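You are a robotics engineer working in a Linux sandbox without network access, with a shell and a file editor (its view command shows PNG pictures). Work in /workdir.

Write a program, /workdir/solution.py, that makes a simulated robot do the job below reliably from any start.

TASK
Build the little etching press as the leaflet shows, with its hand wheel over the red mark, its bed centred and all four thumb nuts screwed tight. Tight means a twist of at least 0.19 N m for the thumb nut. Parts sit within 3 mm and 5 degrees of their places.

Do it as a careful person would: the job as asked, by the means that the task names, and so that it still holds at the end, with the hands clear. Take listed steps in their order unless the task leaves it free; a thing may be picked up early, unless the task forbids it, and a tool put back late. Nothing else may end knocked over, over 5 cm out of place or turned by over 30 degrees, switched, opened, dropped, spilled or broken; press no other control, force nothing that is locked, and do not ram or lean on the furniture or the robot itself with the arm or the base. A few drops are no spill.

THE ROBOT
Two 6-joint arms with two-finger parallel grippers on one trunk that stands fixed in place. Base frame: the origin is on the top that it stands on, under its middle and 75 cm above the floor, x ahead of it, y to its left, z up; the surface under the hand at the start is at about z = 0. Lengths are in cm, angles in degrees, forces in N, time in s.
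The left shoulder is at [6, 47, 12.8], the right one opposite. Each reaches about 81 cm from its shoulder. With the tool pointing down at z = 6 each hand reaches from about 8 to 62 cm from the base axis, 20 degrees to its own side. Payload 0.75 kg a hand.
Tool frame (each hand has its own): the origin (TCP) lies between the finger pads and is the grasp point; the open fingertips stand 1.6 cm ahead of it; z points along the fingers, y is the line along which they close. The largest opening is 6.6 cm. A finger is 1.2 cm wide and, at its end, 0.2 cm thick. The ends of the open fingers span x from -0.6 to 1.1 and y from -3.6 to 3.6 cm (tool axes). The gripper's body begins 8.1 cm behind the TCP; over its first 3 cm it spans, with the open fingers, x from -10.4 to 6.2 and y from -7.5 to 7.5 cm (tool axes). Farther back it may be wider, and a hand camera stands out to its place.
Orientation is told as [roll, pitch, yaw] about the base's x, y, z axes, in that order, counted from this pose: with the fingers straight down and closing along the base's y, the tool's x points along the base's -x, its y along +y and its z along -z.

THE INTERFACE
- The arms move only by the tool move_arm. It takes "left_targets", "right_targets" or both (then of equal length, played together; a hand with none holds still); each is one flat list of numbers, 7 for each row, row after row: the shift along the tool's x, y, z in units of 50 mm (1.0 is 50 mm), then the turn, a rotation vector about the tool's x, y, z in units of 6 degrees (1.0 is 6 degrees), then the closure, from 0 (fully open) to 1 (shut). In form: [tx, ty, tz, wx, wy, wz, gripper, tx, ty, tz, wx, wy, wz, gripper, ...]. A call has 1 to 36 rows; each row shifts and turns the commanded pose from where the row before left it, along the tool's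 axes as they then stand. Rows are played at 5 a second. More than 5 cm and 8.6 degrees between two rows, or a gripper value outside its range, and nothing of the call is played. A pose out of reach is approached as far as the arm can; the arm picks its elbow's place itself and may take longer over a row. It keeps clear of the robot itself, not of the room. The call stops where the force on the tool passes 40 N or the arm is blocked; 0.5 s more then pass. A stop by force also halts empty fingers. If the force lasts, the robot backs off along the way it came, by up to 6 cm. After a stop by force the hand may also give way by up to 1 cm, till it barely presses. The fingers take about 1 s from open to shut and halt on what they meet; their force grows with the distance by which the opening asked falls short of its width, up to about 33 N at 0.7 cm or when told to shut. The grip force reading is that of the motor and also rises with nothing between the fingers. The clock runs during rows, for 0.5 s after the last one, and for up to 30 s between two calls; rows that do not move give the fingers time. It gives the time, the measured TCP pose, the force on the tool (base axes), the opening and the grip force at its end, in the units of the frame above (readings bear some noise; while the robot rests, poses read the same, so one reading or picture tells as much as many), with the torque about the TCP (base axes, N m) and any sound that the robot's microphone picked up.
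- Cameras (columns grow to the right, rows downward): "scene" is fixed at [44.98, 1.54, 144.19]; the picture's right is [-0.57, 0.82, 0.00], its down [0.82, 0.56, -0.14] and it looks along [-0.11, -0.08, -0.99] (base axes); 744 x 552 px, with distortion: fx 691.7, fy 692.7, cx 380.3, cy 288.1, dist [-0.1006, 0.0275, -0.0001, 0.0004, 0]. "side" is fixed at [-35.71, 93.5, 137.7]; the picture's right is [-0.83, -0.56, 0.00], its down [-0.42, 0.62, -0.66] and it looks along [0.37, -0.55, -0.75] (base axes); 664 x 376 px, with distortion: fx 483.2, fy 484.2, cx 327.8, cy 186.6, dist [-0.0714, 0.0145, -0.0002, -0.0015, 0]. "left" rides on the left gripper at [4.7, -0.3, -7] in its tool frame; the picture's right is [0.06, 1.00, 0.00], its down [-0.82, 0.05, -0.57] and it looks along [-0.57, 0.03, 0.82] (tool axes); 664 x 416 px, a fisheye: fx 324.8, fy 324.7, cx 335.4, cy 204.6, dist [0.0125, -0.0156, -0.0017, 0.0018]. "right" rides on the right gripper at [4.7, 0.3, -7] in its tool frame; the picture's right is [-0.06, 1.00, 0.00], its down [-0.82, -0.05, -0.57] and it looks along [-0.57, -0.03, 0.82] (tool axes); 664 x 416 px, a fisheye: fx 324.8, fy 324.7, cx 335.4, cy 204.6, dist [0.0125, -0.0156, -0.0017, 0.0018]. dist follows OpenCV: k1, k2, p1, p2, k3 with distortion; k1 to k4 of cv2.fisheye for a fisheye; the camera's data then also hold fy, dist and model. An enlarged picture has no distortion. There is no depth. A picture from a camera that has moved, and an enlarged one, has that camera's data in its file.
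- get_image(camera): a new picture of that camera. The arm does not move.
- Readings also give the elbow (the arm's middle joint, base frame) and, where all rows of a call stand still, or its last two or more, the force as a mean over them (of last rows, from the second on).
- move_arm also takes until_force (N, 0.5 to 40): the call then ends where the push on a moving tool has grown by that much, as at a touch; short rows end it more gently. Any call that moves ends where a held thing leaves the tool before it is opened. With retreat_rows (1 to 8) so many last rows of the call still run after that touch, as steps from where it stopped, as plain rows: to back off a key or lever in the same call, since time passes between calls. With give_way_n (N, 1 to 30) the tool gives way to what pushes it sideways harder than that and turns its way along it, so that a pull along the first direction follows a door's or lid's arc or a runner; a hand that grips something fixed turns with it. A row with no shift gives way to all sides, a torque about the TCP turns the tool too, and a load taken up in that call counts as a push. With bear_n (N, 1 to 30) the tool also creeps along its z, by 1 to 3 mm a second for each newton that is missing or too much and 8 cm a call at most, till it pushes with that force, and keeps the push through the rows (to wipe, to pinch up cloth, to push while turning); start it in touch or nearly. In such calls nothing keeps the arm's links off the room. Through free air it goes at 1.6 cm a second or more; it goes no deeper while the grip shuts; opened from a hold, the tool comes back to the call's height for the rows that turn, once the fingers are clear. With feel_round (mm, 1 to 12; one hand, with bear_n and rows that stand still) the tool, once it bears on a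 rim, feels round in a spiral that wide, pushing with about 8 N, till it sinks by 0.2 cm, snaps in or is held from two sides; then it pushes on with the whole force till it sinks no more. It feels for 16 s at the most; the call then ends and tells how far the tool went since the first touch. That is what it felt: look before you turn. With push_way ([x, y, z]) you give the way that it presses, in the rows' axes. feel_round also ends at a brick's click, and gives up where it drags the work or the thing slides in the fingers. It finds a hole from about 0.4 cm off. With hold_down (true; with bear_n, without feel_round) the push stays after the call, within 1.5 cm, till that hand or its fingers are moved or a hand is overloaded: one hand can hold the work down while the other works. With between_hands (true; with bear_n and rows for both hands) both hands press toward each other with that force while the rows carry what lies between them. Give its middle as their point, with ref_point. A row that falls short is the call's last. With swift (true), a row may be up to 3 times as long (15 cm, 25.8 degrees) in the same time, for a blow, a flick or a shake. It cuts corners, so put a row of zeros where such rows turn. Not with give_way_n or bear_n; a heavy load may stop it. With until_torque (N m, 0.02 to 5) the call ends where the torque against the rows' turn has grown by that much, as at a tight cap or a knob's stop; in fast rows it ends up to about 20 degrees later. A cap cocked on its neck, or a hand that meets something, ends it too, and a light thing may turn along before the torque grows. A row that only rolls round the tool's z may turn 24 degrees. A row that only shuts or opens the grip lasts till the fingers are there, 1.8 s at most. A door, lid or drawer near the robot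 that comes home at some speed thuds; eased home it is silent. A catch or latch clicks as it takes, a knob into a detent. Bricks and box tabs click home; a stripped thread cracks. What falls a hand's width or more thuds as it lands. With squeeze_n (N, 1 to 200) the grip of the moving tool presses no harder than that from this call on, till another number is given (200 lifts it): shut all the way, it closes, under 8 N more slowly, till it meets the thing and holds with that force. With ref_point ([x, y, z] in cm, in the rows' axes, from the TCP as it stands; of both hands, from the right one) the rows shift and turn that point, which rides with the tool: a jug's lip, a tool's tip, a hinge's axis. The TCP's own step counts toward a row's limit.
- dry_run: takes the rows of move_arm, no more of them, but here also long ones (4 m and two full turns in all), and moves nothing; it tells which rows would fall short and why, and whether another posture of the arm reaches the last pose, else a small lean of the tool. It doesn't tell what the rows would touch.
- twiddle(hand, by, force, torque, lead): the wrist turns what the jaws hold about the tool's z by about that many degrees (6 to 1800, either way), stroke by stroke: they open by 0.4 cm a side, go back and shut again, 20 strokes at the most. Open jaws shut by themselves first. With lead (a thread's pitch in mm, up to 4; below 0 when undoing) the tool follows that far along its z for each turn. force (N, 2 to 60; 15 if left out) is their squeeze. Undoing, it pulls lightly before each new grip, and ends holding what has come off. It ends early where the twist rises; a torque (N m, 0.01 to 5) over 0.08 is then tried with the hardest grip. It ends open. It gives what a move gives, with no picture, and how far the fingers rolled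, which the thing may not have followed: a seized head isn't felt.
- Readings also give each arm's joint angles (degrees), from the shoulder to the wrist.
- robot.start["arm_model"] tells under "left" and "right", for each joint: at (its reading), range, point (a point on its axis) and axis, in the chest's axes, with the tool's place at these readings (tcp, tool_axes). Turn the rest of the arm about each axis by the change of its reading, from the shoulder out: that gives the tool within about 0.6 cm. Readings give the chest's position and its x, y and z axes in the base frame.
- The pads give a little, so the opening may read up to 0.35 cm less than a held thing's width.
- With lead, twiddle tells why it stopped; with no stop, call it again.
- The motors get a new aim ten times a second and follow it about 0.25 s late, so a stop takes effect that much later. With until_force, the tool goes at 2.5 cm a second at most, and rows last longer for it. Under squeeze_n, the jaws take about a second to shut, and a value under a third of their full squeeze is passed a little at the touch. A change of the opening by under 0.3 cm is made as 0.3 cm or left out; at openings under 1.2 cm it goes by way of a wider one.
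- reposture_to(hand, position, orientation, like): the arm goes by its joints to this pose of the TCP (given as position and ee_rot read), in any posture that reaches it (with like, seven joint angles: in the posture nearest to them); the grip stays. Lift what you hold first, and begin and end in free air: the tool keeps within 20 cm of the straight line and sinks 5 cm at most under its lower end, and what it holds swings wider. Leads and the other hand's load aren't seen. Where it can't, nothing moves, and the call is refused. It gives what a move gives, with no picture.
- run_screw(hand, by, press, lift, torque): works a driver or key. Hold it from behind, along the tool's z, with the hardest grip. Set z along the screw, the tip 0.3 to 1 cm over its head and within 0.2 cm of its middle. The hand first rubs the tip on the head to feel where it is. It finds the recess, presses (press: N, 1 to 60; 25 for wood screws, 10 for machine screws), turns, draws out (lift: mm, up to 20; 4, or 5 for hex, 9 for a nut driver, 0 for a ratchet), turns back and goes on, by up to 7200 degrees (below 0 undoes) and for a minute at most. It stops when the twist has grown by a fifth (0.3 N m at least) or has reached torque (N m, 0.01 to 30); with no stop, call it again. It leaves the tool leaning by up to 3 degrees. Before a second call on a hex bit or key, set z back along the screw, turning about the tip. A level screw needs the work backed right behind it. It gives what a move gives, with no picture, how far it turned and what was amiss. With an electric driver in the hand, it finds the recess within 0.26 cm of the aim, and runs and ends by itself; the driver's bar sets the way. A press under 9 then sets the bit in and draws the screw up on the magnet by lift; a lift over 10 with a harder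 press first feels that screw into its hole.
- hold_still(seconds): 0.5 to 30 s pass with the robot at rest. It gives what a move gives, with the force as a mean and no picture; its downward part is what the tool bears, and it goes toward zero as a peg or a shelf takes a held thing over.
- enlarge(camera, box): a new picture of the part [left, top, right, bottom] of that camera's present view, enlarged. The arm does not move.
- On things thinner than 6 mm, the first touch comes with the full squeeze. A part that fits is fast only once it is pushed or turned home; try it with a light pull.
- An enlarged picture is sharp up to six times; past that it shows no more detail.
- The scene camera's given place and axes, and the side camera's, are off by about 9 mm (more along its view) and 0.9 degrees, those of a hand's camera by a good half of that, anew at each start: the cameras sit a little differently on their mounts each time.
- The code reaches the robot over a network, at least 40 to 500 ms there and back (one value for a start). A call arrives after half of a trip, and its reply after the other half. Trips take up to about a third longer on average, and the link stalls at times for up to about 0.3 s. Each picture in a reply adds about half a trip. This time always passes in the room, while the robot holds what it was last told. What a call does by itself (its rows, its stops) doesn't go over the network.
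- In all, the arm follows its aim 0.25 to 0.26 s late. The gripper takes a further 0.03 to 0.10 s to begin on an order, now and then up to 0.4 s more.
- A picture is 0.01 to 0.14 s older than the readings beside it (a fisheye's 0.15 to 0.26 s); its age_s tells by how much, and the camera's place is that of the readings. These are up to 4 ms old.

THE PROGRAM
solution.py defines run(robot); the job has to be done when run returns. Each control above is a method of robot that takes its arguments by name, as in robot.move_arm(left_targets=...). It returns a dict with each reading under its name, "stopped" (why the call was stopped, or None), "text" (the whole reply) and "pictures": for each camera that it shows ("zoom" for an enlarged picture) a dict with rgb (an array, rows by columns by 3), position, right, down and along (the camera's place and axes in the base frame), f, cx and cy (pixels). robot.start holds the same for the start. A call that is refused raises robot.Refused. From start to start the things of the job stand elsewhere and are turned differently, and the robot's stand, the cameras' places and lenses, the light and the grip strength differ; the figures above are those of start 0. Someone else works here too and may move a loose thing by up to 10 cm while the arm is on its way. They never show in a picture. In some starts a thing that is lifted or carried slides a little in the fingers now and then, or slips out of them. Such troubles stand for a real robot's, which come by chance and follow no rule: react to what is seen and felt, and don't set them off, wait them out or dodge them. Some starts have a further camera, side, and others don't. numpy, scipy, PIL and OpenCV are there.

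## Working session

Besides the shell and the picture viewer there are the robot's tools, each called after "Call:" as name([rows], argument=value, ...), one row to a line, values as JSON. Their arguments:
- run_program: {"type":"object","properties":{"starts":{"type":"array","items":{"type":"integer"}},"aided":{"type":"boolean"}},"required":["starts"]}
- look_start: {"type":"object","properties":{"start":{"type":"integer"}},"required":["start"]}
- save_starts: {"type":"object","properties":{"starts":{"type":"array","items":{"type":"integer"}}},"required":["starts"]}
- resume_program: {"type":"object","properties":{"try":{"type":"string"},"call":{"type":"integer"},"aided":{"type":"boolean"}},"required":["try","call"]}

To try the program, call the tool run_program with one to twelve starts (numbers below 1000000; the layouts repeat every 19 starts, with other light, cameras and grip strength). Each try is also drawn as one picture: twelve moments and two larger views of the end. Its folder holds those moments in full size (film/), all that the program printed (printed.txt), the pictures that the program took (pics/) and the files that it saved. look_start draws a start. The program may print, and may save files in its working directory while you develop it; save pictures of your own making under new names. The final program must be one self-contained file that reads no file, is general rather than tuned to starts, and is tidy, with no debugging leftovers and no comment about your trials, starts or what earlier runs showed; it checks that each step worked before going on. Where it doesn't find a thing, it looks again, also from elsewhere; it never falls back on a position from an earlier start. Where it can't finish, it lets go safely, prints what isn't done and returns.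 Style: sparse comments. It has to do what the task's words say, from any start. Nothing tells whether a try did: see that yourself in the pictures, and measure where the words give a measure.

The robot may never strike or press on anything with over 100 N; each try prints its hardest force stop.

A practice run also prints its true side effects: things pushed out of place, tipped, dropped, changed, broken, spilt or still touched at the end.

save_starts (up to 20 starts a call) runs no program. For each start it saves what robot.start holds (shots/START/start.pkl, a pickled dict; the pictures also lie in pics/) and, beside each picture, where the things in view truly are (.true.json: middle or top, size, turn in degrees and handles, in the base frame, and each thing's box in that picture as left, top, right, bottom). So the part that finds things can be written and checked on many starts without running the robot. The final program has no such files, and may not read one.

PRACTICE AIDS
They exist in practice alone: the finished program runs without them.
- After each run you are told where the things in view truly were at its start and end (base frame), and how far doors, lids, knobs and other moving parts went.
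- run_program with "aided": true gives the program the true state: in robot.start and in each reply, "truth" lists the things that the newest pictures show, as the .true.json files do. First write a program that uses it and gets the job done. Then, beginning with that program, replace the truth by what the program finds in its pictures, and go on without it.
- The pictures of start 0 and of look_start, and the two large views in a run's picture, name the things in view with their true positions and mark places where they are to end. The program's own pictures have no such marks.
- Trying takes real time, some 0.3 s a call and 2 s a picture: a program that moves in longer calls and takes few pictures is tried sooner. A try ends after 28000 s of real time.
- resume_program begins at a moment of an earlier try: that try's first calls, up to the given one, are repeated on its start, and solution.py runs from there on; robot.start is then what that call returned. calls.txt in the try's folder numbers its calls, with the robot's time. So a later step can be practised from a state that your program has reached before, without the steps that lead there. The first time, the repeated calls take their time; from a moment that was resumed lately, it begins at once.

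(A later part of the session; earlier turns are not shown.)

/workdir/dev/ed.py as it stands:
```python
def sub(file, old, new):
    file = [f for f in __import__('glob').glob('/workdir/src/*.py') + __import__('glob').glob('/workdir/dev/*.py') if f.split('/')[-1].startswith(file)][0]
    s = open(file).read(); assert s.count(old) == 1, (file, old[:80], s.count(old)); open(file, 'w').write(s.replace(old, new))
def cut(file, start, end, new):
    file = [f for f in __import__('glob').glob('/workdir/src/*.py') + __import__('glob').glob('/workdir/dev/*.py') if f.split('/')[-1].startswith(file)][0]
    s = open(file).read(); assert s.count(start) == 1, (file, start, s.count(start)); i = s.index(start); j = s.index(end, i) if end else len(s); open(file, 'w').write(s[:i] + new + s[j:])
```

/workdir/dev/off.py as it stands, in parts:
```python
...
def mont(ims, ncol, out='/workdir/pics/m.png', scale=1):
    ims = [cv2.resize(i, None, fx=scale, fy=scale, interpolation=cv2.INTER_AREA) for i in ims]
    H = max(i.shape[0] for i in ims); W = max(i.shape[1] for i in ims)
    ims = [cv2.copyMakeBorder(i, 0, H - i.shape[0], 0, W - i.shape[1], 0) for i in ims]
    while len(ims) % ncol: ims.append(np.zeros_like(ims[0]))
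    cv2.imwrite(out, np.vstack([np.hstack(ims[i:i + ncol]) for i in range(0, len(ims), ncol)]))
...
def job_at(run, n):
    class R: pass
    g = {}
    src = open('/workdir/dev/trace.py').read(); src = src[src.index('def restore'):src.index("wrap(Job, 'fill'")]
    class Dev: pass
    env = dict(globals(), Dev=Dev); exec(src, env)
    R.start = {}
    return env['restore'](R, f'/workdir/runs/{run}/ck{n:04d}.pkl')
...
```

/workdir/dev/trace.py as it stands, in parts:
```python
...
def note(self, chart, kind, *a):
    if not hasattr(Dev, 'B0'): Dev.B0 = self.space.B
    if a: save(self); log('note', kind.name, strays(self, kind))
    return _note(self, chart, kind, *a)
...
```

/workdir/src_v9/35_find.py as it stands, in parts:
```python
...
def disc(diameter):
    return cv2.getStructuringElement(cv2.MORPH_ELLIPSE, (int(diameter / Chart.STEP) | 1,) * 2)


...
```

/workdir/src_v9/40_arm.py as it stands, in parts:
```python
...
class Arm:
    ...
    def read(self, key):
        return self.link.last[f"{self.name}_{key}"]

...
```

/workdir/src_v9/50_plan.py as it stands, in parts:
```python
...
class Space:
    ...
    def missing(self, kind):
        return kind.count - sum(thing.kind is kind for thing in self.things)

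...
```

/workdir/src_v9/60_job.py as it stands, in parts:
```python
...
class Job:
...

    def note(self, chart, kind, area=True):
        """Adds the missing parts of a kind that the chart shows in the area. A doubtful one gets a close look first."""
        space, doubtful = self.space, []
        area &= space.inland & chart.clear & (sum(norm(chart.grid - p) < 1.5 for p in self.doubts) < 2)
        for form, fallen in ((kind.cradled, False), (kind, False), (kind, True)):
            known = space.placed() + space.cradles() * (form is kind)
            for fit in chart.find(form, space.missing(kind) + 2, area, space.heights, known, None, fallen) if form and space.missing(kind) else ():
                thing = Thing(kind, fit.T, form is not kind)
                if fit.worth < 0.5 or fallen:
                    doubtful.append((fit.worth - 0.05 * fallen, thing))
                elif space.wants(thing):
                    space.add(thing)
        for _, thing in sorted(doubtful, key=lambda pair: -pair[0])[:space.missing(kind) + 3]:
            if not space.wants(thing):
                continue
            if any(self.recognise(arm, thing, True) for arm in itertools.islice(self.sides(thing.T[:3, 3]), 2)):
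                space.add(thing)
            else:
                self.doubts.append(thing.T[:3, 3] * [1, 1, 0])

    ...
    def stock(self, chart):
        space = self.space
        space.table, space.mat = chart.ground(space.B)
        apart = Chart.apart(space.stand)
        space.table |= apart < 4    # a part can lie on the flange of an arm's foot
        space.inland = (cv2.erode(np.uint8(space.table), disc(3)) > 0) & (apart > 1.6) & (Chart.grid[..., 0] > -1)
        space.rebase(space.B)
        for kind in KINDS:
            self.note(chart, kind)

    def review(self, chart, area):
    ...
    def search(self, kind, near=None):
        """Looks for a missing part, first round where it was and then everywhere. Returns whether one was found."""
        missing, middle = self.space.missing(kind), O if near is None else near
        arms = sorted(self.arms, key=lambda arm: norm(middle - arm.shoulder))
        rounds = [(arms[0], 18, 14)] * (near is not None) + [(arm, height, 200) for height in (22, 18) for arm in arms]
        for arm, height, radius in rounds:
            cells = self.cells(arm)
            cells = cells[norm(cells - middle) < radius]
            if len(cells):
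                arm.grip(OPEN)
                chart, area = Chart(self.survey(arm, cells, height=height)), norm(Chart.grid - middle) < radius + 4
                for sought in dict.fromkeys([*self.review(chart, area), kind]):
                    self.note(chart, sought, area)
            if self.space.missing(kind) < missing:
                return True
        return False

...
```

```bash
cd /workdir && sed -n 1,32p runs/028_start163/log.txt | cut -c1-260; cat src/35_find.py
```

```text
     1 c1  anchor -> () F [1.7, -2.4, 0.1] [0.07, 0.04, 0.01]
     3 c3  anchor -> () F [-0.7, -0.8, -0.7] [0.04, -0.05, 0.02]
    11 c8   spot_base -> 0.72 n581
    11 c8   rebase REBASE [31.2  -5.44  2.14] yaw-6 tilt4.9
    16 c11   spot_base -> 0.73 n527
    21 c14   spot_base -> 0.72 n552
    26 c17   spot_base -> 0.73 n525
    32 c20   spot_base -> 0.71 n486
    37 c23   spot_base -> 0.73 n564
    42 c26   spot_base -> 0.74 n542
    42 c26  calibrate -> right 7 views x [-0.    0.38  0.05 -3.84  0.33 -5.17  0.    0.   -0.01 -0.11 -0.26 -0.53 -0.05 -0.2  -0.45 -0.16 -0.29 -0.   -0.    0.02] B [33.47 -7.38  2.  ] yaw-1 tilt0.0
    82 c53  survey -> 16
    91 c57   spot_base -> 0.67 n588
    96 c60   spot_base -> 0.72 n462
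   100 c63   spot_base -> 0.72 n599
   106 c66   spot_base -> 0.71 n545
   112 c69   spot_base -> 0.71 n487
   117 c72   spot_base -> 0.72 n521
   122 c75   spot_base -> 0.70 n512
   122 c75  calibrate -> left 7 views x [ 0.03  0.3  -0.27 -3.8   1.03 -0.89  2.06 -0.05 -0.01 -0.36 -0.01 -0.51  0.3  -0.25  0.21 -0.34 -0.25  0.    0.    0.  ] B [33.47 -7.38  2.  ] yaw-1 tilt0.0
   160 c102  survey -> 16
   160 c102  rebase REBASE [33.47 -7.38  2.  ] yaw-1 tilt0.0
   160 c102  find top roller  next 0.00 | 0.52 [ 39.88 -35.97   3.88] yaw-1 tilt0.0
   160 c102  find bed  next 0.52 | 0.60 [ 22.68 -29.44   1.39] yaw79 tilt0.0 | 0.33 [33.26 30.69  1.37] yaw-1 tilt0.0
   160 c102  find bearing block  next 0.76 | 0.73 [25.24 15.69  2.26] yaw143 tilt0.0 | 0.66 [48.83 14.92  2.29] yaw150 tilt0.0 | 0.64 [48.94 31.19  2.25] yaw128 tilt0.0
   160 c102  find bearing block FALLEN next 0.00
   160 c102  find bridge bar  next 0.36 | 0.69 [28.67 25.76  1.31] yaw-1 tilt0.0 | 0.66 [30.08 35.88  0.49] yaw7 tilt0.0 | 0.30 [32.86 34.39  1.03] yaw-1 tilt72.8
   160 c102  find thin roller  next 0.00 | 0.76 [43.19 25.92  1.99] yaw-1 tilt0.0 | 0.76 [37.19 26.06  1.98] yaw-1 tilt0.0
   160 c102  find thumb nut  next 0.00 | 0.70 [ 22.53 -59.3    0.84] yaw-0 tilt0.0 | 0.66 [ 33.63 -51.35   0.84] yaw-1 tilt0.0 | 0.66 [ 28.63 -43.29   1.64] yaw4 tilt0.0 | 0.64 [ 49.74 -32.02   1.64] yaw4 tilt0.0
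   160 c102  find lower roller  next 0.22 | 0.65 [38.88 11.03  2.6 ] yaw-1 tilt0.0 | 0.31 [ 51.56 -25.22   1.79] yaw-1 tilt0.0
   160 c102  find sleeve  next 0.94 | 0.68 [ 18.06 -47.2    0.7 ] yaw0 tilt0.0 | 0.64 [ 23.08 -49.85   0.7 ] yaw-0 tilt0.0 | 0.62 [ 48.15 -22.27   1.49] yaw0 tilt0.0 | 0.55 [29.48  2.69  1.5 ] yaw0 tilt0.0 | 0.37 [49.82  8.22  1.6 ] yaw84 tilt90.0 | 0.31 [22.9
   160 c102  fill ======== bearing block [ 0.  -5.   1.5] cpu94 MB320

# ---------------------------------------------------------------- finding things

def disc(diameter):
    return cv2.getStructuringElement(cv2.MORPH_ELLIPSE, (int(diameter / Chart.STEP) | 1,) * 2)


def match(rgb, colour):
    """Like likeness, for a chart. Bare steel mirrors what is round it, and is known by standing out in light and dark."""
    if colour != "steel":
        return likeness(rgb, colour)
    grey = np.log(rgb.sum(2) + 30)
    relief = cv2.morphologyEx(grey, cv2.MORPH_CLOSE, disc(3.4)) - cv2.morphologyEx(grey, cv2.MORPH_OPEN, disc(3.4))
    return ramp(relief, 0.1, 0.4) * (1 - 0.6 * np.max([likeness(rgb, other) for other in ("wood", "teal", "red", "gold")], 0))


class Chart:
    """The table from above, pieced together from views. Rows run along x and columns along y."""

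    STEP, ORIGIN, SIZE = 0.16, np.array([-6.0, -64.0]), (425, 800)
    grid = np.dstack([ORIGIN + STEP * np.indices(SIZE).transpose(1, 2, 0), np.zeros(SIZE)])

    def __init__(self, views):
        self.views, self.layers = views, {}
        self.rgb, sharpness, _ = self.layer(1.5)
        self.shown, self.clear = sharpness > 0.18, sharpness > 0.4

    def layer(self, z):
        """The picture of the plane at height z, how well it shows each cell, and its edges."""
        if z not in self.layers:
            total, weights = np.zeros(self.grid.shape, np.float32), np.zeros(self.SIZE, np.float32)
            coarse = self.grid[2::5, 2::5] + z * Z
            for view in self.views:
                sharp = view.sharpness(coarse.reshape(-1, 3)).reshape(coarse.shape[:2])
                inside = ramp(cv2.distanceTransform((sharp > 0).astype(np.uint8), cv2.DIST_L2, 3), 1, 4)
                weight = cv2.resize((inside * sharp ** 6).astype(np.float32), self.SIZE[::-1]) ** 2
                total += view.sample(cv2.resize(view.project(coarse).astype(np.float32), self.SIZE[::-1])) * weight[..., None]
                weights += weight
            rgb, sharp = total / (weights[..., None] + 1e-20), weights ** (1 / 12)
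            inner = cv2.erode(np.uint8(sharp > 0.18), disc(0.8))
            self.layers[z] = rgb, sharp, [cv2.GaussianBlur(part * inner, (0, 0), 0.8) for part in self.edges(tone(rgb), 4.0)]
        return self.layers[z]

    @classmethod
    def cell(cls, P):
        cells = np.clip(np.round((P[..., :2] - cls.ORIGIN) / cls.STEP), 0, np.array(cls.SIZE) - 1)
        return tuple(np.moveaxis(np.nan_to_num(cells).astype(int), -1, 0))

    @staticmethod
    def edges(image, knee):
        """Edge strength, up to 1, times the cosine and the sine of twice its direction."""
        cos, sin, power = slopes(image)
        return np.array([cos, sin]) / (power + knee ** 2)

    @classmethod
    def paint(cls, image, shape, T, origin, colour=None):
        for points, own in shape.bodies:
            if colour in (None, own):
                cells = (apply(T, points)[:, 1::-1] - origin[::-1]) / cls.STEP
                cv2.fillConvexPoly(image, cv2.convexHull(np.round(16 * cells).astype(np.int32)), 1, shift=4)
        return image

    @classmethod
    def apart(cls, placed):
        """How far each cell lies from the placed shapes, seen from above."""
        image = np.zeros(cls.SIZE, np.uint8)
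        for shape, T in placed:
            cls.paint(image, shape, T, cls.ORIGIN)
        return cv2.distanceTransform(1 - image, cv2.DIST_L2, 5) * cls.STEP

    def ground(self, B):
        """Which cells are table top, and which are mat. The mat is known by the colour round the base."""
        def region(mask, width):
            mask = cv2.morphologyEx(mask.astype(np.uint8), cv2.MORPH_OPEN, disc(width))
            labels = cv2.connectedComponents(mask)[1]
            return (labels == labels[self.cell(B[:3, 3])]).astype(np.uint8)

        hue = np.log(cv2.medianBlur(self.layer(MAT)[0].astype(np.uint8), 7) + 8.0)
        hue -= hue.mean(2, keepdims=True)
        apart = self.apart([(BASE.shape, B)])
        to_mat = norm(hue - np.median(hue[(apart > 1) & (apart < 2.5) & self.shown], 0))
        to_wood = norm(hue - np.median(hue[(to_mat > 0.2) & (apart < 20) & self.shown], 0))
        seen = region((to_mat < np.minimum(to_wood, 0.2)) & self.shown | (apart < 1), 1.6) > 0
        mat = np.ones(self.SIZE, bool)
        for along in np.moveaxis(apply(inv(B), self.grid)[..., :2], -1, 0):
            counts, borders = np.histogram(along[seen], np.arange(-80, 80, 2 * self.STEP))
            wide = np.flatnonzero(counts > 0.4 * counts.max())
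            mat &= (along > borders[wide[0]]) & (along < borders[wide[-1] + 1])
        table = region((to_wood < np.minimum(to_mat, 0.22)) & self.shown | (cv2.dilate(np.uint8(mat | seen), disc(1.5)) > 0), 1.2)
        return binary_fill_holes(cv2.morphologyEx(table, cv2.MORPH_CLOSE, disc(4.5))), mat

    def guesses(self, kind, rest, free, count, z=None):
        """Where the outline and the colours of a kind fit best, at height z or on the table: x, y, yaw and a score."""
        hull = kind.shape.hull @ rest.T
        n = int(norm(hull[:, :2]).max() / self.STEP) + 4
        rgb, _, grain = self.layer(z or 1.5 * np.clip(np.round((MAT - hull[:, 2].min()) / 1.5), 1, 3))
        colours = {colour: np.float32(match(rgb, colour) * free) for _, colour in kind.shape.bodies}
        j, i, w, h = cv2.boundingRect(min((np.uint8(cv2.blur(mask, (5, 5)) > 0.3) for mask in colours.values()), key=np.sum))
        window = np.s_[max(i - 2 * n, 0):i + h + 2 * n, max(j - 2 * n, 0):j + w + 2 * n]
        best, turned = np.zeros((2, *free[window].shape))
        for yaw in kind.yaws(rest, 15 if n < 15 else 7.5):
            patches = {colour: self.paint(np.zeros((2 * n + 1,) * 2, np.float32), kind.shape, frame(R=rot(Z * yaw) @ rest),
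                                          np.full(2, -n * self.STEP), colour) for colour in colours}
            pattern = self.edges(cv2.GaussianBlur(np.max(list(patches.values()), 0), (0, 0), 0.8), 0.25)
            score = 0.1 + sum(cv2.filter2D(a[window], -1, b) for a, b in zip(grain, pattern / np.hypot(*pattern).sum()))
            for colour, patch in patches.items():
                share = cv2.filter2D(colours[colour][window], -1, patch / patch.sum())
                score *= 0.15 + 0.85 * ramp(share, 0, 0.6) if colour == "steel" else share ** 2
            turned[score > best], best = yaw, np.maximum(best, score * free[window])
        found = []
        for _ in range(count):
            i, j = np.unravel_index(best.argmax(), best.shape)
            if best[i, j] > 0.04:
                found.append((*self.grid[window][i, j, :2], turned[i, j], best[i, j]))
            cv2.circle(best, (int(j), int(i)), max(9, n // 2), 0, -1)
        return found

    def beside(self, kind, free, count, heights, hint):
        """Poses in which a thing may lie on the table."""
        many = count + 1 + 9 * (kind is SLEEVE and hint is None)
        guesses = [(rest, x, y, yaw + more) for rest in kind.rests for x, y, yaw, _ in self.guesses(kind, rest, free, many)
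                   for more in kind.yaws(rest, 180)]
        if kind.small:    # its outline tells little of how it lies
            spots = np.array([guess[1:3] for guess in guesses] + ([] if hint is None else [hint[:2, 3]]))
            guesses = [(rest, *spot, yaw) for i, spot in enumerate(spots) if (norm(spots[:i] - spot) > 0.7).all()
                       for rest in kind.rests for yaw in kind.yaws(rest, 45)]
        return [kind.lying(rest, x, y, heights[self.cell(np.array([x, y]))], yaw) for rest, x, y, yaw in guesses]

    def upon(self, kind, free, heights, known):
        """Poses in which a thing may lie upon the known shapes, flat or with one end up; the likeliest first."""
        free = free & (self.apart(known) < 2)
        guesses = [(score, frame((x, y, z), rot(Z * (yaw + more)) @ rest)) for z in np.arange(1.5, 11, 1.5) for rest in kind.rests[:2]
                   for x, y, yaw, score in self.guesses(kind, rest, free, 4, z) for more in kind.yaws(rest, 180)]
        steps = np.arange(0.75, -2.1, -0.25)[:, None] * Z
        for _, T in sorted(guesses, key=lambda guess: -guess[0]):
            pivot = np.cross(Z, T[:3, np.ptp(kind.shape.hull, axis=0).argmax()])
            for tip in (0,) if kind.small else (0, 20, -20):
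                pose = twist(np.r_[O, tip * pivot], T[:3, 3]) @ T
                P = apply(pose, 0.9 * kind.shape.skin[::3]) + steps[:, None]
                room = np.minimum(outside(P.reshape(-1, 3), known).reshape(len(P), -1) + 0.25, P[..., 2] - heights[self.cell(P)]).min(1)
                for i in np.flatnonzero((room[:-1] > 0) & (room[1:] <= 0))[:1]:
                    yield shifted(pose, steps[i])

    def find(self, kind, count, area, heights, known, hint=None, fallen=False):
        """Fits of up to count things of a kind in the area, the likeliest first: beside the known shapes or, if fallen, upon them."""
        apart = self.apart([(shape, T) for shape, T in known if shape is kind.shape or not fallen])
        free = area & self.shown & (apart > 0.3)
        starts = itertools.islice(self.upon(kind, free, heights, known), 48) if fallen else self.beside(kind, free, count, heights, hint)
        fits, found = [], []
        for T in [*starts] + ([] if hint is None else [hint]):
            fit = Fit(self.showing(kind, T, known), kind.shape, T, loose((0.4, 0.4, 0.3), (4, 4, 14 if kind.small else 5)), others=known)
            if fit.score > 0.25 and area[self.cell(fit.T[:3, 3])]:
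                fits += [fit, self.rested(kind, fit, heights)]
        for fit, bonus in zip(fits, itertools.cycle((-0.025, 0))):
            fit.worth = fit.score * fit.count / (fit.count + 12) - self.oddness(kind, fit.T, heights, known) + bonus
            if hint is None:
                fit.worth -= 0.1 * (apart[self.cell(fit.T[:3, 3])] < 0.7)
            else:
                fit.worth += 0.03 * (fit.T[2, :3] @ hint[2, :3] > 0.98 and fit.T[:3, 1] @ hint[:3, 1] > 0.9)
        for fit in sorted(fits, key=lambda fit: -fit.worth):
            taken = known + [(kind.shape, other.T) for other in found]
            if fit.worth > 0.28 and len(found) < count and outside(apply(fit.T, 0.7 * kind.shape.skin), taken).min() > 0:
                found.append(fit)
                fit.T = shifted(fit.T, max(0, -self.margins(kind, fit.T, heights)[1] - 0.2) * Z)
                if kind is BLOCK and abs(fit.T[2, 2]) > 0.7:
                    up, down = sorted((fit.T, fit.T @ frame(R=rot(180 * X))), key=lambda T: -T[2, 2])
                    fit.T = up if Fit(fit.views, NOTCH, up, loose(0.03, 0.2), search=False).score > 0.1 else down
        return found

    def showing(self, kind, T, known):
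        """The views that show a thing best."""
        ring = circle(T[:3, 3] + 0.7 * Z, Z, 0.5 * norm(kind.shape.hull).max(), 8)[0]
        worth = [view.sharpness(ring, known).mean() for view in self.views]
        return [self.views[i] for i in np.argsort(worth)[:-4:-1] if worth[i] > 0.35 * max(worth)]

    def margins(self, kind, T, heights):
        """How far a thing is above the ground, at the least and at the most, where a step in it is not known exactly."""
        P = apply(T, kind.shape.skin)
        floors = heights[self.cell(P[:, None] + circle(O, Z, 0.4, 4)[0])]
        return (P[:, 2] - floors.max(1)).min(), (P[:, 2] - floors.min(1)).min()

    def oddness(self, kind, T, heights, known):
        """How unlikely a pose is for a thing at rest."""
        least, most = self.margins(kind, T, heights)
        if least > 0.1:
            least = min(least, outside(apply(T, kind.shape.skin), known).min() + 0.2)
        skew = kind.small * min(np.abs(angle(T[:3, 2], Z) - [0, 90, 180])) / 10
        tall = kind in (BLOCK, BAR) and abs(T[2, 0]) > 0.7
        return np.clip(0.25 * (max(least, -most) - 0.1), 0, 0.12) + 0.02 * (T[2, 2] < 0.9) + min(0.04 * skew, 0.08) + 0.08 * tall

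    def rested(self, kind, fit, heights):
        """The nearest fit in which the thing lies on the ground."""
        up = fit.T[2, :3]
        level = np.sign(up) * (np.abs(up) == np.abs(up).max())
        if kind.small and abs(up[2]) < 0.7:
            level = up * [1, 1, 0]
        if kind.cradle:
            level = Z
        T = frame(fit.T[:3, 3], swing(fit.T[:3, :3] @ level, Z) @ fit.T[:3, :3])
        P, sides = apply(T, kind.shape.skin), np.array(across(Z) if not kind.cradle else T[:3, :2].T)
        limits = [(None, None)] + [(-slope, slope) for slope in (0.3 * (not kind.cradle), 0.3)]
        if kind.small or not kind.grasps:
            limits[1:] = [(0, 0)] * 2
        floors = heights[self.cell(T[:3, 3] if kind.small else P)]
        rise, *slopes = linprog(X, -np.c_[np.ones(len(P)), (P - T[:3, 3]) @ sides.T], P[:, 2] - floors, bounds=limits).x
        eye = fit.views[0].T[:3, 3]
        T = frame(T[:3, 3] + rise * (eye - T[:3, 3]) / (eye[2] - T[2, 3]), swing(Z, Z - slopes @ sides) @ T[:3, :3])
        give = 1 + 3 * (norm(slopes) > 0.01)
        return Fit(fit.views, kind.shape, T, loose((0.1, 0.1, 0.04 * give), (0.2 * give, 0.2 * give, 2)), others=fit.others)
```

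View /workdir/runs/028_start163/chart0102.jpg

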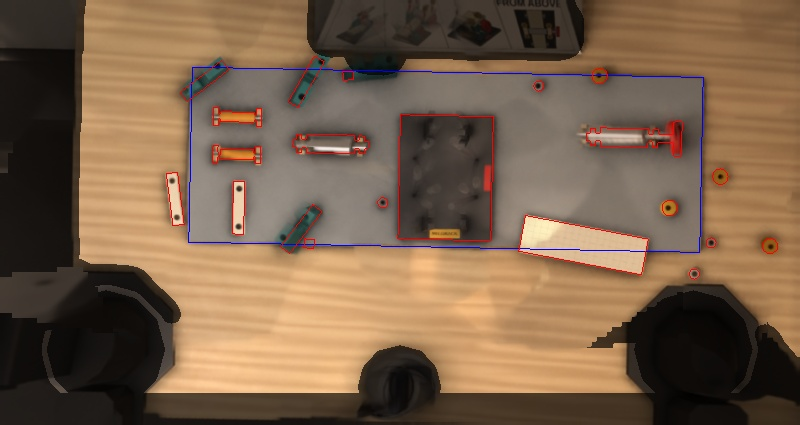

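```bash
cd /workdir && cat dev/off.py | cut -c1-220; sed -n 1,110p src/50_plan.py
```

```text
import pickle, sys, time, glob
for f in sorted(glob.glob('/workdir/src/*.py')): exec(compile(open(f).read(), f, 'exec'))
np.set_printoptions(precision=2, suppress=True, linewidth=200)
def mkview(e, file):
    T = e['T']
    v = View(dict(rgb=cv2.imread(file)[..., ::-1], position=T[:3, 3], right=T[:3, 0], down=T[:3, 1], along=T[:3, 2], f=e['f'][0], fy=e['f'][1], cx=e['c'][0], cy=e['c'][1], dist=e['dist'], model='fisheye' if e['fisheye'] 
    if e.get('mount') is not None: v.blind = [(finger_shape(e.get('w', OPEN)), inv(e['mount']))]
    return v
def load8(run):
    D = pickle.load(open(f'/workdir/runs/{run}/log.pkl', 'rb'))
    return D, {e['name']: (e, mkview(e, f"/workdir/runs/{run}/{e['name']}.png")) for e in D['log'] if 'T' in e}
def bgr(v, scale=1): return cv2.resize(np.ascontiguousarray(v.rgb[..., ::-1]), None, fx=scale, fy=scale, interpolation=cv2.INTER_CUBIC)
def overlay(v, shape, T, others=(), scale=1, im=None, r=20):
    if im is None: im = bgr(v, scale)
    t = Trace(v, shape, T, T[:3, 3], others)
    if len(t.uv) < 4: return im
    o, s = t.measure(3)
    for u, oo, ss in zip(t.uv, o, s):
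        cv2.circle(im, tuple((((u + .5) * scale - .5) * 16).round().astype(int)), r, (0, 255, 0) if ss > .4 and abs(oo) < 1 else (255, 0, 255), -1, cv2.LINE_AA, 4)
    return im
def mont(ims, ncol, out='/workdir/pics/m.png', scale=1):
    ims = [cv2.resize(i, None, fx=scale, fy=scale, interpolation=cv2.INTER_AREA) for i in ims]
    H = max(i.shape[0] for i in ims); W = max(i.shape[1] for i in ims)
    ims = [cv2.copyMakeBorder(i, 0, H - i.shape[0], 0, W - i.shape[1], 0) for i in ims]
    while len(ims) % ncol: ims.append(np.zeros_like(ims[0]))
    cv2.imwrite(out, np.vstack([np.hstack(ims[i:i + ncol]) for i in range(0, len(ims), ncol)]))
import json, os, re
def jview(f):
    d = json.load(open(f[:-4] + '.json')); d['rgb'] = cv2.imread(f)[..., ::-1]; return View(d)
def unpack(e):
    T = e['T']
    v = View(dict(rgb=cv2.imdecode(e['png'], 1), position=T[:3, 3], right=T[:3, 0], down=T[:3, 1], along=T[:3, 2], f=e['f'][0], fy=e['f'][1], cx=e['c'][0], cy=e['c'][1], dist=e['dist'], model='fisheye' if e['fisheye'] el
    v.blind = [(finger_shape(round(w, 1)), T) for w, T in e['blind']]
    return v
NAMES = {'bearing block': BLOCK, 'lower press roller': LOWER, 'thin bed roller': THIN, 'spacer sleeve': SLEEVE, 'press bed': BED, 'top press roller': TOP, 'bridge bar': BAR, 'thumb nut': NUT}
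def layout(s):
    out = []
    for f in glob.glob(f'/workdir/shots/{s % 19}/**/*.true.json', recursive=True):
        d = json.load(open(f)); d = d if isinstance(d, list) else d.get('things', d)
        for t in d:
            if t['name'] in NAMES and all(norm(np.subtract(t['centre'], u['centre'])) > .5 for u in out): out.append(t)
    return out
def old_job(run, ck=None):
    d = pickle.load(open(ck or sorted(glob.glob(f'/workdir/runs/{run}/ck*.pkl'))[0], 'rb'))
    class Old: start = d['start']
    job = Job(Old)
    for a, e in zip(job.arms, d['arms']): a.body.set(e['x'])
    job.space.B = d['space']['B']
    return job, d
def survey_of(run):
    job, d = old_job(run); s = int(run.split('start')[1])
    n = sum('get_image' in l for l in open(f'/workdir/runs/{run}/calls.txt').readlines()[:d['n']])
    views = []
    for f in [f for f in sorted(glob.glob(f'/workdir/runs/{run}/pics/*.png'), key=lambda f: int(os.path.basename(f).split('_')[0])) if '/000_' not in f][:n]:
        v = jview(f); arm = job.arms['right' in f]
        v.q = inverse(shifted(v.T @ inv(arm.body.stated), -arm.shoulder), arm.lengths)[0]
        views.append(arm.mount(v, v.q))
    truth = layout(s); low = [t for t in truth if t['name'].startswith('lower')][0]['centre']
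    M = job.space.B @ inv(frame((round(low[0] - 32.85) + 27.85, low[1] - 18.5, 2)))
    return job, views, [(NAMES[t['name']], apply(M, t['centre']), t.get('tilt', 0)) for t in truth]
SURVEYS = ['011_start0', '011_start3', '011_start13', '011_start17'] + [f'014_start{s}' for s in (20, 25, 27, 28, 30, 34)]
def picmap(run):
    calls = [int(l.split()[0]) for l in open(f'/workdir/runs/{run}/calls.txt') if l.split()[-1] in ('enlarge', 'get_image')]
    files = sorted((f for f in glob.glob(f'/workdir/runs/{run}/pics/*.png') if '/000_' not in f), key=lambda f: int(os.path.basename(f).split('_')[0]))
    return dict(zip(calls[::-1], files[::-1]))
def job_at(run, n):
    class R: pass
    g = {}
    src = open('/workdir/dev/trace.py').read(); src = src[src.index('def restore'):src.index("wrap(Job, 'fill'")]
    class Dev: pass
    env = dict(globals(), Dev=Dev); exec(src, env)
    R.start = {}
    return env['restore'](R, f'/workdir/runs/{run}/ck{n:04d}.pkl')
def views_at(job, pm, calls):
    out = []
    for c in calls:
        v = jview(pm[c]); arm = job.arms[int(v.T[1, 3] < 0) if False else LAST[0]]
        v.q = inverse(shifted(v.T @ inv(arm.body.stated), -arm.shoulder), arm.lengths)[0]
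        v.T = arm.body.poses(v.q)[0] @ arm.body.camera; v.blind = [(finger_shape(OPEN), inv(arm.body.camera))]; out.append(v)
    return out
def study_at(job, pm, n):
    LAST[0] = int('right' in pm[n - 1]); return views_at(job, pm, (n - 1, n))
LAST = [0]
def job_before(run, n): return job_at(run, max(c for c in (int(g[-8:-4]) for g in glob.glob(f'/workdir/runs/{run}/ck*.pkl')) if c <= n))

# ---------------------------------------------------------------- free space

CRUISE = 14.5    # the hand and its load travel above this height


class Space:
    """What the arms have to keep clear of."""

    def __init__(self, arms):
        self.arms, self.things, self.B = arms, [], None
        self.outer, self.far = 59.5, 52.0
        self.table, self.inland = np.ones((2, *Chart.SIZE), bool)    # inland: not at the table's edge or the leaflet's
        self.mat, self.heights = np.zeros((2, *Chart.SIZE))
        stand = Shape().drum(O, 40 * Z, 5.0)
        for arm in arms:
            stand.drum(arm.shoulder * [1, 1, 0], arm.shoulder * [1, 1, 0] + 17 * Z, 7.8)
        self.stand, self.vacant = [(stand, frame())], []

    def placed(self, skip=()):
        base = [] if self.B is None else [(BASE.shape, self.B)]
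        return base + [(thing.shape, thing.T) for thing in self.things if thing not in skip]

    def cradles(self):
        return self.vacant + [(thing.kind.cradle, thing.T) for thing in self.things if thing.cradled]

    def missing(self, kind):
        return kind.count - sum(thing.kind is kind for thing in self.things)

    def wants(self, thing):
        return self.missing(thing.kind) and all(norm((other.T - thing.T)[:3, 3]) > 1.2 for other in self.things)

    def add(self, thing):
        self.things.append(thing)
        reach = apply(thing.T, thing.shape.hull)
        self.far, self.outer = max(self.far, reach[:, 0].max() + 2), max(self.outer, np.abs(reach[:, 1]).max() + 4.5)

    def take(self, thing):
        self.things.remove(thing)
        self.vacant += [(thing.kind.cradle, thing.T)] * thing.cradled
        thing.cradled = False

    def on_base(self, thing):
        return (np.abs((inv(self.B) @ thing.T)[:2, 3]) < [10, 7.5]).all()

    def press(self):
        """The base with the parts that are in their seats."""
        shape = Shape().include(BASE.shape)
        for thing in self.things:
            if thing.seated:
                shape.include(thing.shape, inv(self.B) @ thing.T)
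        return shape

    def rebase(self, T):
        """Sets the base flat at T, with what is on it."""
        B = frame((*T[:2, 3], PLATE), rot(Z * heading(T[:3, 0])))
        for thing in filter(self.on_base, self.things):
            thing.T = B @ inv(self.B) @ thing.T
        self.B, self.heights = B, np.where(Chart.apart([(BASE.shape, B)]) == 0, PLATE, MAT * self.mat)

    def height(self, shape, poses):
        hull = shape.hull @ poses[..., :3, :3].swapaxes(-1, -2) + poses[..., None, :3, 3]
        return (hull[..., 2] - self.heights[Chart.cell(hull)]).min(-1)

    def room(self, arm, Q):
        """How much room the joint limits, the elbow, the forearm and the arm's foot leave; below 0 where there is none."""
        Q = np.atleast_2d(Q)
        lo = np.maximum(arm.limits[0] + 3, [-180, -180, 17, -110, 18, -180])
        hi = np.minimum(arm.limits[1] - 3, [180, 180, 155, 110, 180, 180])
        waist, upper, fore = np.radians([Q[:, 0], Q[:, 1], Q[:, 1] + Q[:, 2]])
        out, up = arm.lengths[0] * np.cos(upper), arm.shoulder[2] - arm.lengths[0] * np.sin(upper)
        room = np.where(out < 0, self.outer - 7.5 - arm.side * (arm.shoulder[1] + out * np.sin(waist)), 9)
        posts = [] if self.B is None else [(apply(self.B, (x, y, POST_TOP)), 0.4) for x in (-3, 3) for y in (-5, 5)]
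        for top, r in [(99 * Z, 5.0)] + posts:
            x, y, _ = top - arm.shoulder
            along, aside = x * np.cos(waist) + y * np.sin(waist) - out, y * np.cos(waist) - x * np.sin(waist)
            run = np.clip(along / np.maximum(np.cos(fore), 0.05), 0, arm.lengths[1])
            room = np.minimum(room, np.maximum(np.hypot(along - run * np.cos(fore), aside) - r, up - run * np.sin(fore) - top[2]) - 4)
        T = forward(np.nan_to_num(Q), arm.lengths)
        sideways, outward = np.einsum("nij,ni->jn", T[:, :2, 1:3], unit(T[:, :2, 3]))
        low = T[:, 2, 3] + arm.shoulder[2]
        more = np.interp(outward, (-0.7, -0.55, -0.3, 0.2), (-0.5, 0, 0.6, 8)) * np.interp(low, (4, 8), (1, 0.3))
        needed = 11.3 + 5 * np.abs(sideways) + more
        room = np.minimum(room, np.maximum(2 * (norm(T[:, :2, 3]) - needed), low - 11))
        return np.nan_to_num(np.minimum(np.minimum(Q - lo, hi - Q).min(1) / 3, room), nan=-9)

    def clearance(self, shape, poses, skip=(), cap=1.5):
        """How far a shape at each of the poses stays from the things and from the edges of the work place."""
        poses = np.reshape(poses, (-1, 4, 4))
        points = np.concatenate([apply(T, other.skin) for other, T in self.stand + self.cradles() + self.placed(skip)])
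        hull = shape.hull @ poses[:, :3, :3].transpose(0, 2, 1) + poses[:, None, :3, 3]
        points = points[((points > hull.min((0, 1)) - cap) & (points < hull.max((0, 1)) + cap)).all(1)]
        slope = (self.far + 0.7 * hull[..., 2] - hull[..., 0]) * 0.8
        clear = np.minimum(slope, self.outer - np.abs(hull[..., 1])).min(1).clip(max=cap)
        for i, T in enumerate(poses):
            near = points[((points > hull[i].min(0) - cap) & (points < hull[i].max(0) + cap)).all(1)]
            if len(near) and clear[i] > 0:
                clear[i] = min(clear[i], shape.distance(apply(inv(T), near), cap).min())
        return clear

    def spots(self, count=5):
        """Free places on the table that both arms reach."""
        P = np.array([(x, y, 0.0) for x in np.arange(8, 40, 2) for y in np.arange(-24, 25, 3)])
        points = np.concatenate([apply(T, shape.skin) for shape, T in self.stand + self.cradles() + self.placed()])
        points = points[points[:, 2] < 5][:, :2]
        ring = Chart.cell(P[:, None] + circle(O, Z, 3.5, 12)[0])
        worth = np.array([min(norm(points - p[:2]).min(), 9) for p in P])
        worth -= 0.3 * np.max([norm(P - arm.shoulder) for arm in self.arms], 0)
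        worth -= 99 * ((np.ptp(self.heights[ring], axis=1) > 0) | ~self.table[ring].all(1))
        found = []
```

```bash
cd /workdir && sed -n 110,130p src/50_plan.py; grep -n "inland\|\.table" src/*.py | cut -c1-190; grep -n "inland" dev/*.py | cut -c1-200; cat > dev/m1.py <<'E'
exec(open('/workdir/dev/off.py').read())
ims=[]
for run in sys.argv[1:]:
    f=sorted(glob.glob(f'/workdir/runs/{run}/ck*.pkl'))[0]; n=int(f[-8:-4])
    job=job_at(run,n); sp=job.space
    im=cv2.imread(f'/workdir/runs/{run}/chart{n:04d}.jpg')
    im=np.ascontiguousarray(im[::-1,::-1])
    for m,c in ((sp.table,(0,255,0)),(sp.inland,(255,255,0))):
        cs,_=cv2.findContours(np.uint8(m),cv2.RETR_LIST,cv2.CHAIN_APPROX_NONE); cv2.drawContours(im,cs,-1,c,1)
    ims.append(im[::-1,::-1])
mont(ims,1)
E
python3 dev/m1.py 028_start163 025_start106
```

```text
        found = []
        for _ in range(count):
            found.append(P[worth.argmax()] + Z * self.heights[Chart.cell(P[worth.argmax()])])
            worth -= 20 * (norm(P - found[-1]) < 4.5)
        return found

    def route(self, arm, shape, goal):
        """A path of joint angles to goal that goes up and over everything, or None."""
        a, b, _ = arm.lengths

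        def polar(q):
            upper, fore = np.radians([q[1], q[1] + q[2]])
            return np.r_[q[0], a * np.cos(upper) + b * np.cos(fore), -a * np.sin(upper) - b * np.sin(fore), q[3], q[1] + q[2] + q[4], q[5]]

        def joints(P):
            elbow = np.arccos(np.clip((P[:, 1] ** 2 + P[:, 2] ** 2 - a * a - b * b) / (2 * a * b), -1, 1))
            shoulder = np.degrees(-np.arctan2(P[:, 2], P[:, 1]) - np.arctan2(b * np.sin(elbow), a + b * np.cos(elbow)))
            return np.c_[P[:, 0], shoulder, np.degrees(elbow), P[:, 3], P[:, 4] - shoulder - np.degrees(elbow), P[:, 5]]

        def lowest(P):
            T = arm.body.poses(joints(P))
src/50_plan.py:13:        self.table, self.inland = np.ones((2, *Chart.SIZE), bool)    # inland: not at the table's edge or the leaflet's
src/50_plan.py:109:        worth -= 99 * ((np.ptp(self.heights[ring], axis=1) > 0) | ~self.table[ring].all(1))
src/60_job.py:160:                 & ((P[:, 0] > 10) | (np.abs(P[:, 1]) < 45)) & self.space.table[Chart.cell(P)]]
src/60_job.py:165:        area &= space.inland & chart.clear & (sum(norm(chart.grid - p) < 1.5 for p in self.doubts) < 2)
src/60_job.py:192:        space.table, space.mat = chart.ground(space.B)
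src/60_job.py:194:        space.table |= apart < 4    # a part can lie on the flange of an arm's foot
src/60_job.py:195:        space.inland = (cv2.erode(np.uint8(space.table), disc(3)) > 0) & (apart > 1.6) & (Chart.grid[..., 0] > -1)
src/60_job.py:256:            near = space.table & (norm(Chart.grid - thing.T[:3, 3] * [1, 1, 0]) < 3.5)
dev/drop1.py:9:        r=ch.find(THIN,3,sp.inland&ch.clear,sp.heights,sp.placed()+sp.cradles(),None,fallen)
dev/drop2.py:9:        r=ch.find(BLOCK,3,sp.inland&ch.clear,sp.heights,sp.placed()+sp.cradles(),None,fallen)
dev/drop3.py:8:    apart=ch.apart([(s,T) for s,T in known if s is BLOCK.shape]); free=sp.inland&ch.clear&(apart>.3)
dev/foot3.py:7:    chart=Chart(views_at(job,pm,calls)); area=(norm(Chart.grid-[20.4,-51.6,0])<18)&sp.inland&chart.clear&(Chart.apart(sp.stand)>1.7)
dev/trace.py:86:    sp.inland = (cv2.erode(np.uint8(sp.table), disc(3)) > 0) & (ap > 1.6) & (Chart.grid[..., 0] > -1)
```

View /workdir/pics/m.png

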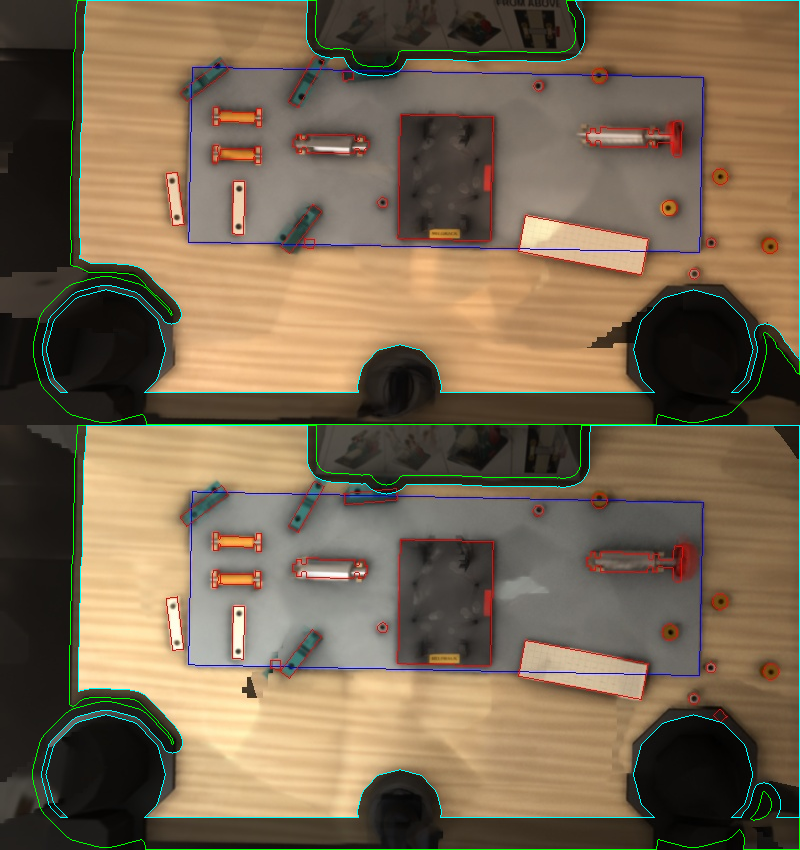

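```bash
cd /workdir && python3 - <<'E'
exec(open('dev/ed.py').read())
sub('35',"(cv2.dilate(np.uint8(mat | seen), disc(1.5)) > 0), 1.2)","(cv2.dilate(np.uint8(mat | seen), disc(6)) > 0), 1.2)")
sub('60',"def note(self, chart, kind, area=True):","def note(self, chart, kind, area):")
sub('60',"        area &= space.inland & chart.clear & (sum(","        area = area & chart.clear & (sum(")
sub('60',"            self.note(chart, kind)\n","            self.note(chart, kind, space.inland)\n")
sub('60','''        rounds = [(arms[0], 18, 14)] * (near is not None) + [(arm, height, 200) for height in (22, 18) for arm in arms]
        for arm, height, radius in rounds:
''','''        rounds = [(arms[0], 18, 14, space.inland)] * (near is not None)
        rounds += [(arm, height, 200, ground) for height, ground in ((22, space.inland), (18, space.table)) for arm in arms]
        for arm, height, radius, ground in rounds:
''')
sub('60',"                    self.note(chart, sought, area)\n            if self.space.missing(kind) < missing:","                    self.note(chart, sought, area & ground)\n            if space.missing(kind) < missing:")
sub('60',"        missing, middle = self.space.missing(kind), O if near is None else near\n","        space = self.space\n        missing, middle = space.missing(kind), O if near is None else near\n")
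E
grep -n "'note'\|'stock'\|'search'" dev/trace.py | cut -c1-260; ls dev | tr '\n' ' '; grep -l "survey_of" dev/*.py
```

```text
121:    if a: save(self); log('note', kind.name, strays(self, kind))
124:wrap(Job, 'search', lambda s, kind, near=None: setattr(Dev, 'n0', Dev.n) or f'SEARCH {kind.name} {near}', lambda s, r, *a: f'FOUND {r}')
ba0.py bed1.py build.py cal1.pkl cal1.py cal2.py cal3.py cal4.py chaos.py common.py cs1.py det1.py det2.py det3.py det4.py drop1.py drop2.py drop3.py drops.py dry.pkl dry1.py dry2.py dry3.py dry4.py dry5.py ed.py fine1.py fing1.py fing2.py foot1.py foot2.py foot3.py foot4.py fr1.py fr2.py fr3.py fz.py geo1.py geo2.py gold1.py hand1.py ins.py kin.py lg.sh lib0.py m1.py mont.py mos1.py mounts.pkl moved.py nut1.py nuts.py nuts2.py off.py only3.py onlynut.py p_cal.py p_dry.py p_dry2.py p_fine.py p_fric.py p_screw.py plan1.py plan2.py plot.py res.py rev1.py rol1.py rol2.py rol3.py rol4.py rol5.py room.py rt1.py sb1.py shapes_p.py sl1.py sl2.py sl3.py slip.py stats.py survey_only.py t1.py t2.py t3.py t4.py top1.py top2.py trace.py zm.py dev/det2.py
dev/det3.py
dev/det4.py
dev/off.py
dev/plan2.py
dev/rol1.py
dev/sl1.py
dev/sl2.py
```

```bash
cd /workdir && sed -n 80,135p dev/trace.py | cut -c1-240; cat dev/det4.py | cut -c1-240; df -h /workdir | tail -1; ls runs | sed 's/_start.*//' | uniq -c | tail -12
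```

```text
    job = Job(Old); sp = job.space; Dev.start = d['start']; Dev.n = d['n']
    job.link.robot = robot; job.link.last.update(d['last']); job.link.last.update({k: v for k, v in robot.start.items() if k != 'pictures'})
    for a, e in zip(job.arms, d['arms']): a.body.set(e.pop('x')); a.body.sightings = e.pop('sightings'); a.__dict__.update(e)
    job.out = {a for a, o in zip(job.arms, d['out']) if o}; sp.__dict__.update(d['space'])
    sp.table = np.unpackbits(d['table']).reshape(Chart.SIZE) > 0; sp.heights = d['heights'] / 10; sp.mat = sp.heights > 0
    ap = Chart.apart(sp.stand); sp.table |= ap < 4
    sp.inland = (cv2.erode(np.uint8(sp.table), disc(3)) > 0) & (ap > 1.6) & (Chart.grid[..., 0] > -1)
    for name, T, seated, *c in d['things']: sp.things.append(Thing(K[name], T, *c)); sp.things[-1].seated = seated
    sp.vacant = [(K[n].cradle, T) for n, T in d['cradles']]
    for s, t in zip(job.seats, d.get('tight', [])): s.tight = t
    for s, i in zip(job.seats, d['seats']): s.thing = None if i is None else sp.things[i]
    if d['load']: i, name, g, w = d['load']; job.load = Load(job.arms[i], Thing(K[name], frame()), g, w)
    return job
wrap(Job, 'fill', lambda s, seat: (save(s), f'======== {seat.kind.name} {seat.T[:3, 3]} cpu{time.process_time():.0f} MB{resource.getrusage(0).ru_maxrss >> 10}')[1])
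wrap(Job, 'calibrate', None, lambda s, r, arm: f'{arm.name} {len(r)} views x {arm.body.x} B {pose_s(s.space.B)}')
wrap(Job, 'spot_base', None, lambda s, r, v: (Dev.fits.clear(), r and f'{r.score:.2f} n{r.count}')[1])
wrap(Job, 'measure', None, lambda s, r, arm, t, p: f'{t.kind.name} {r[1] - (t.kind is NUT) * NUT_SEAT * Z} yaw {heading(t.T[:3, 0]) % 30:.0f}', True)
wrap(Job, 'tighten', lambda s, seat: (save(s), '-------- tighten')[1])
wrap(Job, 'centre_bed', lambda s, w: (save(s), '-------- bed')[1])
wrap(Job, 'ease_roller', lambda s: 'EASE')
wrap(Job, 'set_aside', lambda s: 'ASIDE')
wrap(Job, 'finish', lambda s: '')
_build = Job.build
def build(self):
    try: _build(self)
    except Exception: log(traceback.format_exc()); raise
Job.build = build
wrap(Arm, 'roll', None, lambda s, r, by, *a, **k: f'{by:.0f} {r} j6 {s.q[5]:.1f} w {s.read("grip_width")} F {s.read("wrist_force")} {s.read("ft_torque")}')
wrap(Arm, 'anchor', None, lambda s, r, *a: f'{a} F {s.read("wrist_force")} {s.read("ft_torque")}')
wrap(Job, 'survey', None, lambda s, r, *a, **k: len(r))
def strays(job, kind):
    base = [(round(c[0] - 32.85) + 27.85, c[1] - 18.5) for k, v in Dev.truth.items() if k.startswith('lower') for c in [v[0][1]['centre']]]
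    if not base: return ''
    off = np.r_[Dev.B0[:2, 3] - base[0], 0]; out = []
    for n, t in sorted([e for k, v in Dev.truth.items() if NAMES.get(k) is kind for e in v if e[0] > Dev.n0], key=lambda e: -e[0]):
        c = t['centre'] + off
        if all(norm(c - p) > .5 for p, _ in out) and all(norm(c - o.T[:3, 3]) > 1.7 for o in job.space.things if o.kind is kind): out.append((c, t.get('tilt')))
    return ' '.join(f'STRAY {c.round(1)} t{t}' for c, t in out)
_note = Job.note
def note(self, chart, kind, *a):
    if not hasattr(Dev, 'B0'): Dev.B0 = self.space.B
    if a: save(self); log('note', kind.name, strays(self, kind))
    return _note(self, chart, kind, *a)
Job.note = note
wrap(Job, 'search', lambda s, kind, near=None: setattr(Dev, 'n0', Dev.n) or f'SEARCH {kind.name} {near}', lambda s, r, *a: f'FOUND {r}')
wrap(Job, 'back_off', lambda s, arm: f'BACK {arm.name}')
wrap(Job, 'go'); wrap(Job, 'sides', lambda s, t: 'SIDES'); wrap(Job, 'release', lambda s, m: '')
wrap(Job, 'recognise', None, lambda s, r, arm, t, d=False: f'{r} ' + 'DOUBTFUL ' * d + pose_s(t.T) + true(s, t), True)
wrap(Job, 'inspect', None, lambda s, r: f'{r is not None} held {inv(s.load.grasp)[:3, 3]} w{s.load.arm.read("grip_width")}', True)
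wrap(Space, 'rebase', lambda s, T: f'REBASE {pose_s(T)}')
wrap(Job, 'base_seen', None, lambda s, r, arm, v: gap(r @ s.space.B @ frame(10 * Z), s.space.B @ frame(10 * Z)), True)
wrap(Job, 'check_seat', lambda s: setattr(Dev, 'thing', s.fitted) or '', lambda s, r: f'{"SEATED" if Dev.thing.seated else "NOT SEATED"} {(inv(s.space.B) @ Dev.thing.T)[:3, 3] - s.seat.T[:3, 3]}' + true(s, Dev.thing), True)
wrap(Job, 'pick', lambda s, m: mv(m), lambda s, r, m: f'{"ok" if s.load else "MISSED"} w{m.arm.read("grip_width")}')
wrap(Job, 'put_down', lambda s, m: mv(m))
wrap(Job, 'insert', lambda s, m: mv(m), lambda s, r, m: 'in' if s.fitted else 'BLOCKED')
wrap(Arm, 'lower', None, lambda s, r, *a: 'ok' if r else 'CAUGHT')
exec(open('/workdir/dev/off.py').read())
ims = []
for run in SURVEYS:
    job, views, truth = survey_of(run); sp = job.space; chart = Chart(views)
    sp.table, mat = chart.ground(sp.B)
    known = [(BASE.shape, sp.B)]
    d = pickle.load(open(sorted(glob.glob(f'/workdir/runs/{run}/ck*.pkl'))[0], 'rb'))
    free = sp.table & chart.shown & (chart.apart(known) > .3) & (chart.grid[..., 0] > -1)
    for k, c, t in truth:
        if k is not SLEEVE: free &= norm(chart.grid - c * [1, 1, 0]) > norm(k.shape.hull).max() + 1
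    G = [np.array(chart.guesses(SLEEVE, rest, free, 30)) for rest in SLEEVE.rests]; s = run
    for k, c, t in truth:
        if k is SLEEVE: s += f' | {c[:2].round(0)} t{t} f{int(free[chart.cell(c)])} ' + ' '.join(str((list(np.flatnonzero(norm(g[:, :2] - c[:2]) < 1.2)) + [-1])[0]) for g in G)
    print(s)
    if run in ('011_start17', '014_start28'): im = chart.rgb[..., ::-1].astype(np.uint8); im[~sp.table] //= 3; ims.append(im[::-1, ::-1][:, 350:])
mont(ims, 2, scale=1.4)
/dev/vda        252G   29G   53G  36% /
      8 017
     10 018
      1 019
     10 020
     10 021
     10 022
     10 023
      1 024
     10 025
     10 026
      1 027
     10 028
```

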